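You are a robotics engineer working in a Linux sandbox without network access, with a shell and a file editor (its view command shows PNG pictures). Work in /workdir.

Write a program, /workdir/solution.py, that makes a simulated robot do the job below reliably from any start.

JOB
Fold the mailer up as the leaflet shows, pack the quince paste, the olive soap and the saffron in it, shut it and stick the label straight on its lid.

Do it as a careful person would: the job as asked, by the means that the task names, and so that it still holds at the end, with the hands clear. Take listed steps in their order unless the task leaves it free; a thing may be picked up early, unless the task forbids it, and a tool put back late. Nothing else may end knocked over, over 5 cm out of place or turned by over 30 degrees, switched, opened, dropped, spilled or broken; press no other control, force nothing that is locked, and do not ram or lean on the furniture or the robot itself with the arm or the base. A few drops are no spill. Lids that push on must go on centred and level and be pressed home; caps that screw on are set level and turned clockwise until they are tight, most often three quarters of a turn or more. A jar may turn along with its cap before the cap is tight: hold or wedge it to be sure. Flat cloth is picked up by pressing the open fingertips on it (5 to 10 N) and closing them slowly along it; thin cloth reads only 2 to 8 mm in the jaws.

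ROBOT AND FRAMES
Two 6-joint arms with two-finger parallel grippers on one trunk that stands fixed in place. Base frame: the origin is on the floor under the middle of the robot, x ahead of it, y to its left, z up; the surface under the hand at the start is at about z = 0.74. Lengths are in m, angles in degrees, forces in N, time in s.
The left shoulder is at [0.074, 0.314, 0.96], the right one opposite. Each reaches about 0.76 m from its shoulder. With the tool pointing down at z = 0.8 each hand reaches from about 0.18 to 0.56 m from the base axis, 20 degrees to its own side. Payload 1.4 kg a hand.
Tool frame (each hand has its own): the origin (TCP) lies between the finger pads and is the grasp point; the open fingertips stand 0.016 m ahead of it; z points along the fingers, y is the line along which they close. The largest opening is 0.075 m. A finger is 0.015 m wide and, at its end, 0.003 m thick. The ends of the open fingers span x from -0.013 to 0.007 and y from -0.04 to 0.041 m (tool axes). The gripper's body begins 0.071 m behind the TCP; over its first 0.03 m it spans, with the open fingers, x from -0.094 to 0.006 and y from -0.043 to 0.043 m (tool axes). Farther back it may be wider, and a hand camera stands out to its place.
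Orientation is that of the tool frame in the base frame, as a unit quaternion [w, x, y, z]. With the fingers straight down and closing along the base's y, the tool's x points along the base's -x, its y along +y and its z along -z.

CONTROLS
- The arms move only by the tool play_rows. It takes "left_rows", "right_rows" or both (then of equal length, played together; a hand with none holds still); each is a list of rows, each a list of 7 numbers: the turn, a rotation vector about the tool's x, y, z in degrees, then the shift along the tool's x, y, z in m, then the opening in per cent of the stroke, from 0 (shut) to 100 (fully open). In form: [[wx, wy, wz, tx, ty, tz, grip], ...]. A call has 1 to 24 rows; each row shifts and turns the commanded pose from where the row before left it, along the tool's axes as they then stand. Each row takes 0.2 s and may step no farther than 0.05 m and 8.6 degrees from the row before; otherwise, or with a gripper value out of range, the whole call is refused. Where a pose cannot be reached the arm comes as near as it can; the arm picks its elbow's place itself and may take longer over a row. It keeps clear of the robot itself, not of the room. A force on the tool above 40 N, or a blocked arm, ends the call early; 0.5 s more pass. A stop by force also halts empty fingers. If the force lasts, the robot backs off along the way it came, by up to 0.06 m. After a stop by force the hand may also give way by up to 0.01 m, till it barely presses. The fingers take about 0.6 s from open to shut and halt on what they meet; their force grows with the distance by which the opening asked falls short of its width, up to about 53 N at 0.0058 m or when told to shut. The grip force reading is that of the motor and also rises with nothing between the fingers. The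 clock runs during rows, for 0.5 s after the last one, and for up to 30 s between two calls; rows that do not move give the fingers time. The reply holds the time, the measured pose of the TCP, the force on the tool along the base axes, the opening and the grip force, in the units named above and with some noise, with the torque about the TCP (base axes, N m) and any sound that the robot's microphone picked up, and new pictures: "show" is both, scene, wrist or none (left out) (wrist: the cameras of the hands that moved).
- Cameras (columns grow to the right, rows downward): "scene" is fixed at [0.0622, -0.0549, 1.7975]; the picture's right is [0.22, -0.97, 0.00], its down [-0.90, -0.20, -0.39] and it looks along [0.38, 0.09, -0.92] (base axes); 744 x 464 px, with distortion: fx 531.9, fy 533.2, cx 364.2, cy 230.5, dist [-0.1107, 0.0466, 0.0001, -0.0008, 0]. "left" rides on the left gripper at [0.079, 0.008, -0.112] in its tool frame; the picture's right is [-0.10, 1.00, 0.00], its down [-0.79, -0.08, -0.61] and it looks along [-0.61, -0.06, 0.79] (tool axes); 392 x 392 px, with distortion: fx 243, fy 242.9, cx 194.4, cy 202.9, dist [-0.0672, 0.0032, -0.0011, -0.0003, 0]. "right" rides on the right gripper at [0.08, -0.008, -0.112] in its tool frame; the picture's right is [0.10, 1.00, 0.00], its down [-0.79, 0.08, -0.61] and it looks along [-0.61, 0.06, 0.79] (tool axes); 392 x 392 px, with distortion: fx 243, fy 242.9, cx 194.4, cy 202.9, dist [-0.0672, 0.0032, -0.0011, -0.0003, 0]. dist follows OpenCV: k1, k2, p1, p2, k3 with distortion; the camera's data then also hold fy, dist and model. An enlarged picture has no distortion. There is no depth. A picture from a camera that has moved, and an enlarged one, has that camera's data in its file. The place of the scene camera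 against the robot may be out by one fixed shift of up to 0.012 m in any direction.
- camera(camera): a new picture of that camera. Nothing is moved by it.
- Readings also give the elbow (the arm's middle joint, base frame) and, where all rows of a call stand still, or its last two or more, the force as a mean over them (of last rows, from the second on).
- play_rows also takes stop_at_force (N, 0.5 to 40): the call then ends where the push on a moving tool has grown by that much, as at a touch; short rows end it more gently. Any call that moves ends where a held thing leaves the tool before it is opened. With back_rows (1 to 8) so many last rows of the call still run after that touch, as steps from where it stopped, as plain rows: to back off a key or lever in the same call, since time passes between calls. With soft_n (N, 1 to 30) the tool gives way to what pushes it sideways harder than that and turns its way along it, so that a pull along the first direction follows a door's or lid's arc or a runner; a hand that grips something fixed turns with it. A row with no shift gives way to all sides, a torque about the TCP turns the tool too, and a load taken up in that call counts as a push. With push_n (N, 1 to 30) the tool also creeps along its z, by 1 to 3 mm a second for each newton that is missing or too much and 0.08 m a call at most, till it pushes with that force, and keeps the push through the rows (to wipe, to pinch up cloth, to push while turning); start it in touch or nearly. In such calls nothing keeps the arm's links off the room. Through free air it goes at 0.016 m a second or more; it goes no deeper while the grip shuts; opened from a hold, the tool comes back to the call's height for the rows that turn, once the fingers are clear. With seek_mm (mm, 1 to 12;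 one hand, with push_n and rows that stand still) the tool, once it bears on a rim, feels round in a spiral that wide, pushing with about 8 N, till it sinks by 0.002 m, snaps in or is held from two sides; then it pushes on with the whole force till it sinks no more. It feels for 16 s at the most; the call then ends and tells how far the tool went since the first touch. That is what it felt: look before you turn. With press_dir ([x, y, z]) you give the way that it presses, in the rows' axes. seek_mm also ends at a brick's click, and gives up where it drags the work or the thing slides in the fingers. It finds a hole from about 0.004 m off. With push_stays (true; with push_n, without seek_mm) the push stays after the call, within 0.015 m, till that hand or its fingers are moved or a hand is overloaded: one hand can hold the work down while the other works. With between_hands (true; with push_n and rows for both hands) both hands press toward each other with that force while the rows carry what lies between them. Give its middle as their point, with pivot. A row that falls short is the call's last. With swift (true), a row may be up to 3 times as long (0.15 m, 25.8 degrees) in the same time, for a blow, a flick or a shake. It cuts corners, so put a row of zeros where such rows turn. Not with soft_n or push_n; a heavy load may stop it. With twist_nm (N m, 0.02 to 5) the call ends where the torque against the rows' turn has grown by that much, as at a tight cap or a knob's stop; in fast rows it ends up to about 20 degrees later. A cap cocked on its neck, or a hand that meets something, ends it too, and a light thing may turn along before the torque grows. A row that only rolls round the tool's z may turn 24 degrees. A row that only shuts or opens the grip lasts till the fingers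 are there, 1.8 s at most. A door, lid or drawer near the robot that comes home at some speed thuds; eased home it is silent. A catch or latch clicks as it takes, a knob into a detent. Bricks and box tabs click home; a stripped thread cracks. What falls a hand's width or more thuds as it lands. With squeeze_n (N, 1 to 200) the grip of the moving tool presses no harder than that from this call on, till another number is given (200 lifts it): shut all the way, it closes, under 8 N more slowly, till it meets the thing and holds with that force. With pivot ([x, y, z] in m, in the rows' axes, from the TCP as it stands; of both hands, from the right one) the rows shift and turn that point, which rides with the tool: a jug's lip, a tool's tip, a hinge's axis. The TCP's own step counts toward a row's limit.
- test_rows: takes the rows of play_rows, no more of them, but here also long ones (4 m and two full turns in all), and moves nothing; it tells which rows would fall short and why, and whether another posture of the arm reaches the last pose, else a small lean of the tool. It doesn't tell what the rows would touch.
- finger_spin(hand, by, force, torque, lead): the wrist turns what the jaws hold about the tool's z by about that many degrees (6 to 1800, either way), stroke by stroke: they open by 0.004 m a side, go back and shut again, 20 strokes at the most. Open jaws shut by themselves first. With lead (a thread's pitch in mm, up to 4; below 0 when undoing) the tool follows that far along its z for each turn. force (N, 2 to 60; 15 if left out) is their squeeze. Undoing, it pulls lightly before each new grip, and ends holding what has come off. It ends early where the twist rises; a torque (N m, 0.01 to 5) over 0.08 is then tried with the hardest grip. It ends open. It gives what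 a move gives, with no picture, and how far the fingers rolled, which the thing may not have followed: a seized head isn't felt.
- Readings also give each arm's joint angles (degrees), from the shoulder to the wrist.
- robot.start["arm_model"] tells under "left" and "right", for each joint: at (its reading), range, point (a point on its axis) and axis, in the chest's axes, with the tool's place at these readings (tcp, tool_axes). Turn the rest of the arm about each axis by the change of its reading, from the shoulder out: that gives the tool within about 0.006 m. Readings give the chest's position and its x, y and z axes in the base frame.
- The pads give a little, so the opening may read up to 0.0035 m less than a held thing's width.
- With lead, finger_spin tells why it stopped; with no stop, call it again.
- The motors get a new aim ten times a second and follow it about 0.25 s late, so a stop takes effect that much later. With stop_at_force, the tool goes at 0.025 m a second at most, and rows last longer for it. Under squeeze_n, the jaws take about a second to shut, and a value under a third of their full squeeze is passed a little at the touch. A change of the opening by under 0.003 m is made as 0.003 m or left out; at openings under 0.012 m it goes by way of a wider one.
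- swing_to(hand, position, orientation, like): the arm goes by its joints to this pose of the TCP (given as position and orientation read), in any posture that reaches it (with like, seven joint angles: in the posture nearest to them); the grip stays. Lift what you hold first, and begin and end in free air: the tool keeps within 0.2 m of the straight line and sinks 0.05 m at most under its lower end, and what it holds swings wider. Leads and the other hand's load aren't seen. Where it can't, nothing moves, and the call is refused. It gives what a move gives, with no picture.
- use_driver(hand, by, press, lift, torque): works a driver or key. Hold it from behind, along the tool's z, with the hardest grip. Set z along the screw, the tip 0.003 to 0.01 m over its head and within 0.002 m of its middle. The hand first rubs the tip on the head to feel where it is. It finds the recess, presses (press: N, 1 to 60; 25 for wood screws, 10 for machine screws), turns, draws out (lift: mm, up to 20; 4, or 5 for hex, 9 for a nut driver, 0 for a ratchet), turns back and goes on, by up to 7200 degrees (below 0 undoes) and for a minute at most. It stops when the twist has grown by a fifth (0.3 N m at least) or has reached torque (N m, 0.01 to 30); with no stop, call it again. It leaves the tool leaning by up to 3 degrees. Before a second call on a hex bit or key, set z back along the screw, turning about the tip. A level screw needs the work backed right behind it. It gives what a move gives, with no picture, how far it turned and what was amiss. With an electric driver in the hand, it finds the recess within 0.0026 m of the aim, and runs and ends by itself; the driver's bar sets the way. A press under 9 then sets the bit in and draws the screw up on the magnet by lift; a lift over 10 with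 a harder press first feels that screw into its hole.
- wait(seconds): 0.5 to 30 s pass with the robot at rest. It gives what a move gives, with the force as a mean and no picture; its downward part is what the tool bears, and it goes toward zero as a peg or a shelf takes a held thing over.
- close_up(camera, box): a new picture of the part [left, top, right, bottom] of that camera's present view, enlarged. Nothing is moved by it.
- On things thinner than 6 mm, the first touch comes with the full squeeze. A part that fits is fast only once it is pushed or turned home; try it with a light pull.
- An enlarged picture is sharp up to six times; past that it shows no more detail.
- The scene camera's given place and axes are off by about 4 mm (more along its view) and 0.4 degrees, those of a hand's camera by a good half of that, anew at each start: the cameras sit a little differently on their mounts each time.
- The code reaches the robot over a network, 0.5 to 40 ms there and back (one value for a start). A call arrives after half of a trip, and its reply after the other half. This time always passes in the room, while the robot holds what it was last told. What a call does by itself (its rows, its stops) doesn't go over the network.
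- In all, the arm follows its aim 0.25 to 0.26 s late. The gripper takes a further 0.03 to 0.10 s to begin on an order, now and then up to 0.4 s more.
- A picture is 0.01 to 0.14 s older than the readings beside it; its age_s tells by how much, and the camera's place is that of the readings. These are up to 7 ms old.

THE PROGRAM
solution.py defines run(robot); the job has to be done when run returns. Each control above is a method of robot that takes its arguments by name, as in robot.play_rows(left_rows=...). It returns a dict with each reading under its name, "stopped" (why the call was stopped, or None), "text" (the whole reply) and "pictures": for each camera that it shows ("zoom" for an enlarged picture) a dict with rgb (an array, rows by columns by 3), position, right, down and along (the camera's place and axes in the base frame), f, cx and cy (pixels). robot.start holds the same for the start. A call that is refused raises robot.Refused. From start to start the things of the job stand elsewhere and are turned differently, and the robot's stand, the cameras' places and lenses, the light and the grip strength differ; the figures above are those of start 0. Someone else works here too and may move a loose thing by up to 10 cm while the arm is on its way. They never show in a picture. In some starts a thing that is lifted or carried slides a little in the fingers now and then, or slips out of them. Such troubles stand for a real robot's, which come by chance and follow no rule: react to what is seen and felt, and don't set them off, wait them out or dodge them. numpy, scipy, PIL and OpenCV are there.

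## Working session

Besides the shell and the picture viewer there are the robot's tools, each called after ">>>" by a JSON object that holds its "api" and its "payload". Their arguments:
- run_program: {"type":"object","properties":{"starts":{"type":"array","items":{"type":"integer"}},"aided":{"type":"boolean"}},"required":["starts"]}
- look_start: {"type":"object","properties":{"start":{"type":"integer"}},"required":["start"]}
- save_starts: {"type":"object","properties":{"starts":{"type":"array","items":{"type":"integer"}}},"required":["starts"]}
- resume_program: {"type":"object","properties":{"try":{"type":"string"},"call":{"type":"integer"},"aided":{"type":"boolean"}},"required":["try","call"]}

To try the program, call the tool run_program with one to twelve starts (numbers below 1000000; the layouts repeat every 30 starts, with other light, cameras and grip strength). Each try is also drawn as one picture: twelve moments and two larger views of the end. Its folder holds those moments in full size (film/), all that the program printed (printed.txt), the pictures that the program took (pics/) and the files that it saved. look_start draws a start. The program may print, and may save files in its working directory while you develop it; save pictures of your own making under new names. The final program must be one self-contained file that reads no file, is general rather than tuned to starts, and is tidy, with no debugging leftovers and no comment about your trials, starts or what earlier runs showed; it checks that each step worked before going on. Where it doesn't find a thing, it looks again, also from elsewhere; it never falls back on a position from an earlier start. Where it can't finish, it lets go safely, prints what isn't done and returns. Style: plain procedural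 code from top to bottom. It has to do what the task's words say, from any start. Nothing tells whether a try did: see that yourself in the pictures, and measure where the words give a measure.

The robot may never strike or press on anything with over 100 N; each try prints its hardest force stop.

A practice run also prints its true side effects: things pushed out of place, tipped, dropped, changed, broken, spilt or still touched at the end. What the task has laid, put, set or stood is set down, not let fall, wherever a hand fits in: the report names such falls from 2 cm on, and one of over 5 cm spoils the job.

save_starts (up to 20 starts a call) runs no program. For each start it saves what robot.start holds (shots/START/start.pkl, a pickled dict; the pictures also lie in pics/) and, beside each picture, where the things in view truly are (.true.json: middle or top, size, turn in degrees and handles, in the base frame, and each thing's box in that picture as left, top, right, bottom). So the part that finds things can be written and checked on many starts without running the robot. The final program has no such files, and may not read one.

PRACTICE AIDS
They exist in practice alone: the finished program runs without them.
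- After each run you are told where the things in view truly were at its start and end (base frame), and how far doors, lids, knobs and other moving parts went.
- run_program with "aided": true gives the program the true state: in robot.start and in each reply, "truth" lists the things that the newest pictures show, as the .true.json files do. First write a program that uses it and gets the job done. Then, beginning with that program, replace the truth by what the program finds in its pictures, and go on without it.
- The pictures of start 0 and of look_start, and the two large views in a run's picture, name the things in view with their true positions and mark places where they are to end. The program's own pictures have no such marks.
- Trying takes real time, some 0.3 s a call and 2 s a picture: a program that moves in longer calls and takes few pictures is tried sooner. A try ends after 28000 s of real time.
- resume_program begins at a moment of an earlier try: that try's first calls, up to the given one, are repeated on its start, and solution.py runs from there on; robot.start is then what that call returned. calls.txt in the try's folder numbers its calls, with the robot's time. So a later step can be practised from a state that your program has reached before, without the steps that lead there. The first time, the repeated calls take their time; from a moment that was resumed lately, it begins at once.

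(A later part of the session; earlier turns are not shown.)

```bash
    s = SIGN[hand]

    def grip(angle):
        return panel_frames({"front": angle})["front"] @ frame(tool_axes([-s * lean, 1, 0], s * X), [s * x, -0.054 - height, 0])
    loose = grip(S["angles"]["front"])
    fly(hand, shifted(S["M"] @ loose, [0, -0.007, 0.06]), gap=0.034)
    go(hand, S["M"] @ loose, step=0.015)
    go(hand, S["M"] @ loose, gap=0.0, squeeze_n=200, hold=1)
    S["held"], S["angles"]["front"] = (hand, loose, grip(wall)), wall


def follow():
    """Takes the mailer's pose from the hand that holds it."""
    hand, _, firm = S["held"]
    T = pose(hand)
    yaw = yaw_of(T @ np.linalg.inv(firm))
    S["M"] = level(*(T[:3, 3] - rot(UP, yaw) @ firm[:3, 3])[:2], yaw)


def carry(goal, rise=0.01):
    """Carries the mailer just clear of the table and holds it down at the goal."""
    hand, loose, firm = S["held"]
    way = [raised(M @ loose, rise) for M in [S["M"], *between(S["M"], goal, 8)]]
    go(hand, [aimed(hand), *way, goal @ loose, (goal @ firm, -8 * UP)], step=0.015, turn=6, hold=1)
    follow()


def let_go():
    hand, _, firm = S["held"]
    go(hand, S["M"] @ firm)
    go(hand, aimed(hand), gap=0.019, hold=1)
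    go(hand, backed(aimed(hand), 0.06), step=0.025)
    S["held"] = None


def hand_over(hand, goal, **grip):
    """Lets the mailer go, looks where it stands, takes it with this hand and sets it down at the goal."""
    if S["held"]:
        holder = S["held"][0]
        let_go()
        fly(holder, standby(holder), hold=1)
    see({"front": S["angles"]["front"]})
    pinch(hand, **grip)
    carry(goal)


# ---------------------------------------------------------------- the ears and the side walls

def leaning(s, outward, back, camera):
    """Tool axes for the mailer's side s: the hand leans outward and to the back; camera is that one's bearing."""
    mirror = np.array([s, 1, 1])
    return tool_axes(-mirror * [*np.tan(np.radians([outward, back])), 1], mirror * (rot(UP, camera) @ X))


def push_ear(hand, wall, top=155):
    """Bends an ear far in, so that it springs back to square."""
    s, name = SIGN[hand], f"{hand} {wall} ear"
    start = S["angles"][name]
    if wall == "back":
        spot, last = (0.131 * s, 0.072), (33, -40, 265)
        keys = [(20, 2, 44, -10, 285), (45, 2.3, 42, -28, 270), (75, 2.3, 38, -40, 255), (top, 2.3, *last)]
        first = (44, 0, 285) if start < 10 else keys[1][2:]
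    else:
        spot, last = (0.127 * s, -0.087), (34, -7, 330)
        keys, first = [(20, 2, *last), (90, 2.3, *last), (top - 5, 2.3, *last)], last
    keys = [(start - 18, 0, *first), (start, 0, *first), *(key for key in keys if key[0] > start + 10)]
    way = sweep(name, spot, keys, lambda *attitude: leaning(s, *attitude))
    fly(hand, shifted(backed(way[0][0], 0.04), [0.02 * s, 0, 0.03]), gap=0.0)
    go(hand, way[0][0], step=0.02)
    go(hand, way, step=0.01)
    pause(2)
    go(hand, sweep(name, spot, [keys[-1], (110, 0.5, *last), (65, 0, *last)], lambda *attitude: leaning(s, *attitude), 15),
       step=0.015)
    go(hand, backed(aimed(hand), 0.06), step=0.03)
    fly(hand, standby(hand), hold=1)
    follow()


def fold_ears(hand):
    see({"back": S["angles"]["back"], "lid": S["angles"]["lid"], f"{hand} back ear": -25, f"{hand} front ear": -20})
    for wall in ("back", "front"):
        fold(f"{hand} {wall} ear", 82, 68, lambda: push_ear(hand, wall), tries=2)


def stand_back_wall_up(hand):
    """Draws the lid forward by its wing; the back wall has to be upright for a side to close over its ear."""
    s = SIGN[hand]
    way = [against(f"{hand} wing", {"back": angle, "lid": 0}, (0.127 * s, 0.178), leaning(s, 55, -15, 290))[0]
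           for angle in (58, 70, 80, 90, 100)]
    fly(hand, shifted(way[0], [0.035 * s, 0, 0.02]), gap=0.0)
    go(hand, way, step=0.015, hold=1)
    go(hand, [way[2], shifted(way[2], [0.035 * s, 0, 0.02])], step=0.012)


def roll_side(hand):
    """Tips the mailer to get under its side flap, pushes that up, and rolls it in over the ears with open jaws."""
    s, (holder, _, firm) = SIGN[hand], S["held"]

    def tip(x, z, lean, force=(0, 0), gap=0.0, y=-0.008):
        R = leaning(s, lean, np.interp(lean, [15, 45], [-26, -15]), np.interp(lean, [40, 48], [270, 290]))
        T = finger(S["M"] @ frame(R, [s * x, y, z]), y=-np.sign(R[0, 1]) * s * gap / 2)
        return T, np.array([s * force[0], 0, force[1]]), gap

    def circling(centre, radius, angle, lean, force, gap=0.0, back=0.0):
        c, d = cos_sin(angle)
        return tip(centre[0] + radius * c, centre[1] + radius * d, lean, (-force * d - back, force * c), gap)

    def rolled(angle, lean, back=4):
        gap = (0.009 - 0.047 * cos_sin(angle)[0]) / cos_sin(lean)[0]
        return circling((0.088, 0.067), 0.047, angle, lean, 3, gap, back)

    def tipped(angle):
        return turned(S["M"] @ firm, -0.093 * s * X, -s * Y, angle), -6 * UP
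    fly(hand, tip(0.24, 0.046, 48, y=-0.022)[0], gap=0.0)
    go(holder, [tipped(angle) for angle in (0, 5, 10, 16)], step=0.015, hold=1)
    go(hand, tip(0.198, 0.042, 48, y=-0.015), step=0.015)
    go(hand, [tip(0.194, 0.046, 48, (0, 0.5)), tip(0.192, 0.05, 48, (0, 1)), tip(0.19, 0.053, 48, (-0.5, 1.2)),
              tip(0.187, 0.055, 48, (-0.5, 1.2))],
       [tipped(11), tipped(7), tipped(3), (S["M"] @ firm, s * X - 10 * UP)], step=0.003)
    follow()
    go(hand, [circling((0.093, 0), 0.108, angle, lean, 1.6) for angle, lean in ((38, 48), (50, 48), (65, 48), (80, 46), (92, 44))],
       (S["M"] @ firm, 1.5 * s * X - 10 * UP), step=0.01)
    go(hand, [circling((0.09, 0.067), 0.045, angle, 44, 2.5, gap) for angle, gap in ((105, 0.02), (110, 0.04), (120, 0.058))]
       + [rolled(135, 44, 2)], (S["M"] @ firm, 4 * s * X - 12 * UP), step=0.006)
    go(hand, [rolled(*key) for key in ((148, 40), (160, 35), (172, 30), (185, 24), (198, 19), (210, 14), (222, 9), (235, 5, 3))],
       step=0.005)


def latch_side(hand):
    """Squeezes the rolled side, and draws it down in the jaws if need be, till its tabs click into their slots."""
    s = SIGN[hand]

    def jaws(z, force, gap, x=0.0895):
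        return S["M"] @ frame(leaning(s, 0, -26, 270), [s * x, -0.008, z]), -force * UP, gap
    heard = go(hand, jaws(0.016, 1, 0.032, 0.079), (aimed(OTHER[hand]), -12 * UP), step=0.004, hold=1)
    heard += go(hand, jaws(0.017, -1, 0.0), step=0.0025, hold=3, squeeze_n=200)
    for _ in range(4):
        if "click" in heard:
            break
        heard += go(hand, [jaws(0.017, 0, 0.014)] * 2 + [jaws(0.034, 0, 0.014)], hold=1)
        heard += go(hand, [jaws(0.034, 0, 0.0)] * 4 + [jaws(0.034, 4, 0.0), jaws(0.018, 5, 0.0)], step=0.003, hold=1, squeeze_n=4)
        heard += go(hand, jaws(0.017, 0, 0.0), squeeze_n=200, hold=3)
    go(hand, [jaws(0.017, 0, 0.024)] * 3 + [jaws(0.09, 0, 0.024)], step=0.025)
    fly(hand, standby(hand), hold=1)
    require("click" in heard, f"the {hand} side's tabs don't click")


def fold_side(hand):
    stand_back_wall_up(hand)
    roll_side(hand)
    latch_side(hand)
    follow()
    S["angles"].update({"back": 90, f"{hand} front ear": 90, f"{hand} back ear": 90, f"{hand} top": 80, f"{hand} inner": 100})
    see({f"{hand} outer": 90, "lid": -8})
    require(S["angles"][f"{hand} outer"] > 82, f"the {hand} side doesn't stay up")


def fold_right_side():
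    pinch("left", 0.045, 0.35)
    carry(level(0.42, 0.15, -98))
    hand_over("left", level(0.42, 0.15, -98))
    fold_ears("right")
    fold_side("right")


def fold_left_side():
    hand_over("right", level(0.42, 0.11, -86), x=0.045)
    fold_ears("left")
    fold_side("left")


E
cat > 7_close.py <<'E'
# ---------------------------------------------------------------- packing and shutting

LID_HINGE = np.array([0.053, 0.065])
LID_LENGTH = 0.1047


def pack_cartons():
    """The quince paste pushes the soap over to the left, and the saffron pushes both."""
    hand_over("right", level(0.40, 0.10, -92), x=0.045, wall=89)
    let_go()
    park()
    pack("olive soap", (-0.032,))
    pack("quince paste", (0.026, 0.002))
    pack("saffron", (0.052, 0.045))


def push_wing(hand):
    """Pushes a wing in with one finger and squeezes it flat on the lid, so that it springs back to square."""
    s, held = SIGN[hand], aimed(OTHER[hand])
    lid = panel_frames({"back": 91, "lid": -12})["lid"]
    R = tool_axes([-s * cos_sin(50)[1], -cos_sin(50)[0], 0], s * X)

    def tip(angle, gap, force=0.0):
        (c, d), radius = cos_sin(angle), np.interp(angle, [20, 50], [0.046, 0.042])
        depth = radius * d + np.interp(angle, [0, 20, 50, 90, 140], [-0.005, 0.004, 0.002, 0.001, 0.004])
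        point = [s * (0.0865 + radius * c + 0.0015 * d), np.interp(angle, [40, 80], [0.166, 0.176]), depth - gap / 2]
        return S["M"] @ lid @ frame(R, point), lid[:3, :3] @ [-s * force * d, 0, force * c], gap
    start = tip(-25, 0.02)[0]
    fly(hand, shifted(backed(start, 0.03), [0.01 * s, 0, 0.02]), gap=0.02)
    go(hand, start, (held, -16 * UP), step=0.02)
    go(hand, [tip(-5, 0.02), tip(10, 0.03, 2), tip(25, 0.045, 3), tip(45, 0.06, 2.5)], step=0.006)
    go(hand, [tip(angle, 0.07, 1.9) for angle in (58, 72, 85, 100, 115, 130)])
    go(hand, [tip(140, 0.056, 1.5), (S["M"] @ lid @ frame(R, [0.046 * s, 0.178, 0.005]), -s * X, 0.0)], step=0.003, hold=3,
       squeeze_n=200)
    pause(3)
    go(hand, [tip(140, 0.056)] + [tip(angle, 0.07) for angle in (120, 100, 80)])
    go(hand, shifted(backed(aimed(hand), 0.04), [0.02 * s, 0, 0.02]), (held, -8 * UP), step=0.03)
    fly(hand, standby(hand), hold=1)
    follow()


def fold_wings():
    hand_over("right", level(0.41, 0.07, -78), x=0.045, wall=88)
    fold("left wing", 97, 84, lambda: push_wing("left"), tries=1)
    hand_over("left", level(0.41, 0.10, -98), x=0.04, lean=1.1, wall=88, height=0.045)
    fold("right wing", 97, 84, lambda: push_wing("right"), tries=1)


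def on_tuck(lid, tuck, x=0.04, radius=0.038):
    """The right hand's pose that pinches the tuck flap from its right corner."""
    c, d = cos_sin(42)
    F = panel_frames({"back": 91, "lid": lid, "tuck": tuck})["tuck"]
    return S["M"] @ F @ frame(tool_axes([-d, -c, 0], X), [x, 0.2237 + radius, 0])


def bend_tuck():
    """Pinches the tuck flap and rolls it in past square; the right hand keeps it there."""
    start = on_tuck(-12, 18)
    fly("right", backed(start, 0.07), gap=0.052)
    go("right", start, step=0.02)
    go("right", start, gap=0.0, squeeze_n=200, hold=1)
    go("right", [(on_tuck(np.interp(angle, [18, 80], [-12, -21]), angle), np.interp(angle, [18, 50], [0, 1]) * (2 * Y - 6 * UP))
                 for angle in np.linspace(18, 108, 13)[1:]], step=0.01, turn=6)


def ridge_axes(lid):
    return leaning(-1, 45, np.interp(lid, [-20, 0, 25, 50, 62, 80, 90], [10, 7, -6, -22, -25, 0, 5]), 0)


def astride_ridge(lid, tuck, radius, force, extra=0.0):
    """The left jaws over the ridge of lid and tuck flap: one finger on the flap at this radius, one behind the lid."""
    m, n, R = np.array(cos_sin(lid)), np.array(cos_sin(lid + tuck)), ridge_axes(lid)
    p = LID_HINGE + LID_LENGTH * np.array([-m[1], m[0]]) + radius * np.array([-n[1], n[0]]) + CARD / 2 * n
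    gap = min(((LID_HINGE - p) @ m + CARD / 2) / abs(R[1:, 1] @ m) + extra, STROKE)
    return finger(S["M"] @ frame(R, [-0.012, *p]), 0.006, -np.sign(R[1, 1]) * gap / 2), np.array([0, *force]), gap


def on_lid(lid, force, gap=0.044):
    """The left hand's rear finger on the lid near the ridge."""
    m, R = np.array(cos_sin(lid)), ridge_axes(lid)
    p = LID_HINGE + (LID_LENGTH - 0.033) * np.array([-m[1], m[0]]) + CARD / 2 * m
    return finger(S["M"] @ frame(R, [-0.012, *p]), 0.006, np.sign(R[1, 1]) * gap / 2), -force * UP, gap


def take_over_tuck():
    """The left jaws come down over the ridge and keep the flap bent, and the right hand leaves."""
    first = astride_ridge(-17, 106, 0.047, (0, 0), 0.016)
    fly("left", [S["M"] @ frame(leaning(-1, 40, -12, 0), [-0.1, -0.02, 0.2]), shifted(first[0], [-0.03, 0, 0.025])], gap=0.068)
    go("left", [first, astride_ridge(-17, 110, 0.047, (0.2, -4), 0.008)])
    go("right", aimed("right"))
    go("right", aimed("right"), gap=0.012, hold=1)
    go("right", [on_tuck(-21, 105, 0.05, 0.07), on_tuck(-21, 95, 0.08, 0.085)], step=0.015)
    fly("right", standby("right"))


def lower_lid():
    """Swings the lid down till the tuck flap is inside the front wall, and presses it home."""
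    go("left", [astride_ridge(*key) for key in (
        (-10, 114, 0.047, (0.5, -4.8), 0.002), (0, 114, 0.047, (0.6, -4.6)), (12, 114, 0.047, (0.6, -4.5)),
        (25, 114, 0.047, (1, -4.5)), (38, 114, 0.047, (1.2, -4.2)), (50, 114, 0.047, (1.5, -4)),
        (56, 114, 0.046, (1.5, -4)), (63, 114, 0.044, (1.5, -4.2)))], step=0.005, hold=1)
    go("left", [on_lid(72, 4.5), on_lid(80, 4.5), on_lid(90, 5)], step=0.004)
    go("left", on_lid(90, 10), hold=5)
    end = on_lid(90, 0)[0]
    go("left", [end, raised(end, 0.01), shifted(end, [0, -0.02, 0.09])])
    park()


def shut_lid():
    carry(level(0.41, 0.10, -90))
    bend_tuck()
    let_go()
    take_over_tuck()
    lower_lid()
    S["angles"]["tuck"] = 88
    see({"lid": 88})
    require(S["angles"]["lid"] > 84, "the lid doesn't stay shut")


# ---------------------------------------------------------------- the label

LABEL_PLACE = np.array([0.019, 0.0, 0.064])


def label_grip(pitch, turn):
    """The hand's pose on the label's free end, in the label's frame: the jaws' plane is pitched, the hand turned in it."""
    return frame(rot(X, -pitch) @ rot(UP, turn) @ tool_axes(Y, X), [0, -0.029, 0.003])


def laying(turn, slope, pitch, height=0.0):
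    """The hand's pose with the label's far end over its place on the lid and its near end raised by the slope."""
    far = LABEL_PLACE + [0, 0.042, height]
    return S["M"] @ frame(label_grip(pitch, turn)[:3, :3], far + rot(X, -slope) @ (-0.071 * Y))


def take_label():
    """Pinches the end that overhangs the feeder and peels the label off; returns the hand's turn on it."""
    L = find("label")
    grips = [(pitch, turn) for pitch in (30, 40, 50) for turn in (-15, 0, -25, 15)]
    usable = [grip for grip in grips if fits("right", L @ label_grip(*grip), 0.03, but=["label", "feeder"])
              and best_joints("right", laying(grip[1], 8, 30))[1] < 0.5]
    pitch, turn = usable[0] if usable else min(grips, key=lambda grip: best_joints("right", L @ label_grip(*grip))[1])

    def moved(back, up):
        return L @ shift([0, -back, up]) @ label_grip(pitch, turn)
    fly("right", [moved(0.02, 0.1), moved(0.03, 0.03)], gap=0.034)
    go("right", [moved(0.022, 0), moved(0, 0)], step=0.01, hold=1)
    go("right", moved(0, 0), gap=0.0, squeeze_n=15, hold=2)
    go("right", [moved(-0.003, 0.012), moved(-0.008, 0.03), moved(-0.01, 0.055)], step=0.004)
    go("right", moved(0, 0.11), step=0.015)
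    return turn


def lay_label(turn):
    """Lays the label down from its far end on; the left hand keeps it there while the right slides off the glue."""
    fly("right", laying(turn, 30, 30, 0.05))
    go("right", laying(turn, 30, 30, 0.008), hold=1)
    go("right", [laying(turn, slope, max(slope, 26)) for slope in (30, 20, 12, 8)], step=0.004, hold=1)
    press("left", LABEL_PLACE + 0.016 * Y, [0.6, -0.25, -0.8], 7, (0, 0, 0.04), camera=0.3 * Y - X)
    end = aimed("right")
    go("right", end, gap=0.006, hold=2)
    go("right", [shifted(end, [0, -0.016, 0.002]), shifted(end, [0, -0.026, 0.004])], step=0.004)
    go("right", [shifted(end, [0, -0.028, 0.03]), shifted(end, [0.1, -0.01, 0.06])], step=0.02)
    fly("right", parked("right"))
    unpress("left", (0, 0, 0.025))


def press_label():
    """Dabs the label down along its whole length."""
    def over(y, height):
        return finger(at(LABEL_PLACE + [0, y, height], [0.05, 0.25, -1], -Y), x=0.006)
    fly("left", over(0.012, 0.02), gap=0.03)
    for y in (0.012, -0.001, -0.013, -0.025, -0.037, 0.025, 0.037):
        go("left", [over(y, 0.008), over(y, 0.002), over(y, 0), *[(over(y, -0.001), -8 * UP)] * 3, over(y, 0), over(y, 0.008)],
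           step=0.012)
    go("left", over(0, 0.05), step=0.02)
    park()


def stick_label():
    lay_label(take_label())
    press_label()


E
cat > 8_run.py <<'E'
# ---------------------------------------------------------------- the job

STEPS = [(survey, "find the mailer"), (clear_table, "clear the place of work"), (lay_out, "lay the blank out"),
         (lift_flaps, "break the first creases"), (fold_back_wall, "fold the back wall"),
         (fold_front_wall, "fold the front wall"), (fold_right_side, "fold the right side"),
         (fold_left_side, "fold the left side"), (pack_cartons, "pack the cartons"), (fold_wings, "fold the wings"),
         (shut_lid, "shut the lid"), (stick_label, "stick the label on")]


def withdraw():
    """Takes all force off, opens the hands and parks them."""
    for hand in HANDS:
        try:
            go(hand, pose(hand), gap=min(opening(hand) + 0.015, STROKE), hold=2)
            go(hand, raised(backed(aimed(hand), 0.04), 0.05), step=0.015)
            fly(hand, parked(hand))
        except Trouble as trouble:
            print(f"The {hand} hand stays where it is: {trouble}.")
    S.update(held=None, load=None)


def run(robot):
    begin(robot)
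    for k, (step, _) in enumerate(STEPS):
        try:
            step()
        except Trouble as trouble:
            print(f"Gave up: {trouble}. Not done: {', '.join(name for _, name in STEPS[k:])}.")
            withdraw()
            return
    print("The mailer is folded, packed, shut and labelled.")
E
cat > 4_fit.py <<'E'
def see(creases={}):
    pass


E
cd /workdir; grep -h "roll('left','tuck'\|roll('right','tuck'" runs/*/solution.py | tail -3 | cut -c1-300; grep -n "def walls" -A3 dev/ops.py; sed -n '/restore/,/except/p' runs/036_start10/solution.py runs/037_start10/solution.py runs/038_start10/solution.py | cut -c1-250
```

```text
            print(sq,inw); roll('left','tuck',0,0.0589,[-1,0,0],angle=16,squeeze=sq,inward=inw); sync()
        roll('left','tuck',0,0.0589,[-1,0,0]); fly(left=home('left')); look_at((0,0.1,0),0.4); report('rest'); checkpoint()
270:def walls():
271-    if S.get('dry'): S['ang'].update(front=24,tuck=25)
272-    back_wall(); unpress('right'); fly(left=at([-0.1,0.2,0.27],[0.5,-0.2,-.8],[-1,0,0]),right=home('right')); look_at(size=0.4); report('rest'); checkpoint()
273-    if S.get('dry'): S['ang'].update(back=79,lid=0,tuck=21)
    restore(robot,'027_start10',51); np.set_printoptions(precision=1,suppress=True); S['ang']={}
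    try:
        fly(left=home('left'))
        roll('left','front',-0.045,0.0643,[-1,0,0]); sync()
        roll('left','tuck',0,0.0589,[-1,0,0]); fly(left=home('left')); look_at((0,0.1,0),0.4); report('rest'); checkpoint()
        fly(right=home('right'))
        press('right',(-0.04,-0.025),[0.45,0.7,-0.55],[-1,0,0],14)
        back_wall(); unpress('right'); fly(left=home('left'),right=home('right')); look_at(size=0.4); report('rest'); checkpoint()
    finally: dump()
import sys,time
sys.path.insert(0,'/workdir/dev')
from ops import *
from vision import *
def run(robot):
    restore(robot,'036_start10',70); np.set_printoptions(precision=1,suppress=True); S['ang']={}
    try:
        roll('left','front',-0.045,0.0643,[-1,0,0]); fly(left=home('left')); look_at((0,0.1,0),0.4); report('rest'); checkpoint()
        fly(right=home('right'))
        press('right',(-0.04,-0.025),[0.45,0.7,-0.55],[-1,0,0],14)
        back_wall(); unpress('right'); fly(left=home('left'),right=home('right')); look_at(size=0.4); report('rest'); checkpoint()
    finally: dump()
import sys,time
sys.path.insert(0,'/workdir/dev')
from ops import *
from vision import *
def run(robot):
    restore(robot,'036_start10',70); np.set_printoptions(precision=1,suppress=True); S['ang']={}
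    try:
        roll('left','front',-0.045,0.0643,[-1,0,0]); fly(left=home('left')); look_at((0,0.1,0),0.4); report('rest'); checkpoint()
        fly(right=home('right'))
        press('right',(-0.04,-0.03),[0.45,0.7,-0.63],[-1,0,0],14)
        back_wall(); unpress('right'); fly(left=home('left'),right=home('right')); look_at(size=0.4); report('rest'); checkpoint()
    finally: dump()
```

```bash
cd /workdir; ls; ls src dev; wc -l src/*.py
```

```text
dev
pics
runs
shots
solution.py
src
start0
dev:
__pycache__
base.py
d.py
dry.py
exp.py
feeders.npy
last.py
model.py
motion.py
ops.py
ops_b.py
ops_old.py
plan.py
replay.py
th.py
tools.py
view.py
vision.py

src:
1_geometry.py
2_motion.py
3_vision.py
4_fit.py
5_goods.py
6_fold.py
7_close.py
8_run.py
  195 src/1_geometry.py
  263 src/2_motion.py
  353 src/3_vision.py
    4 src/4_fit.py
  163 src/5_goods.py
  387 src/6_fold.py
  184 src/7_close.py
   31 src/8_run.py
 1580 total
```

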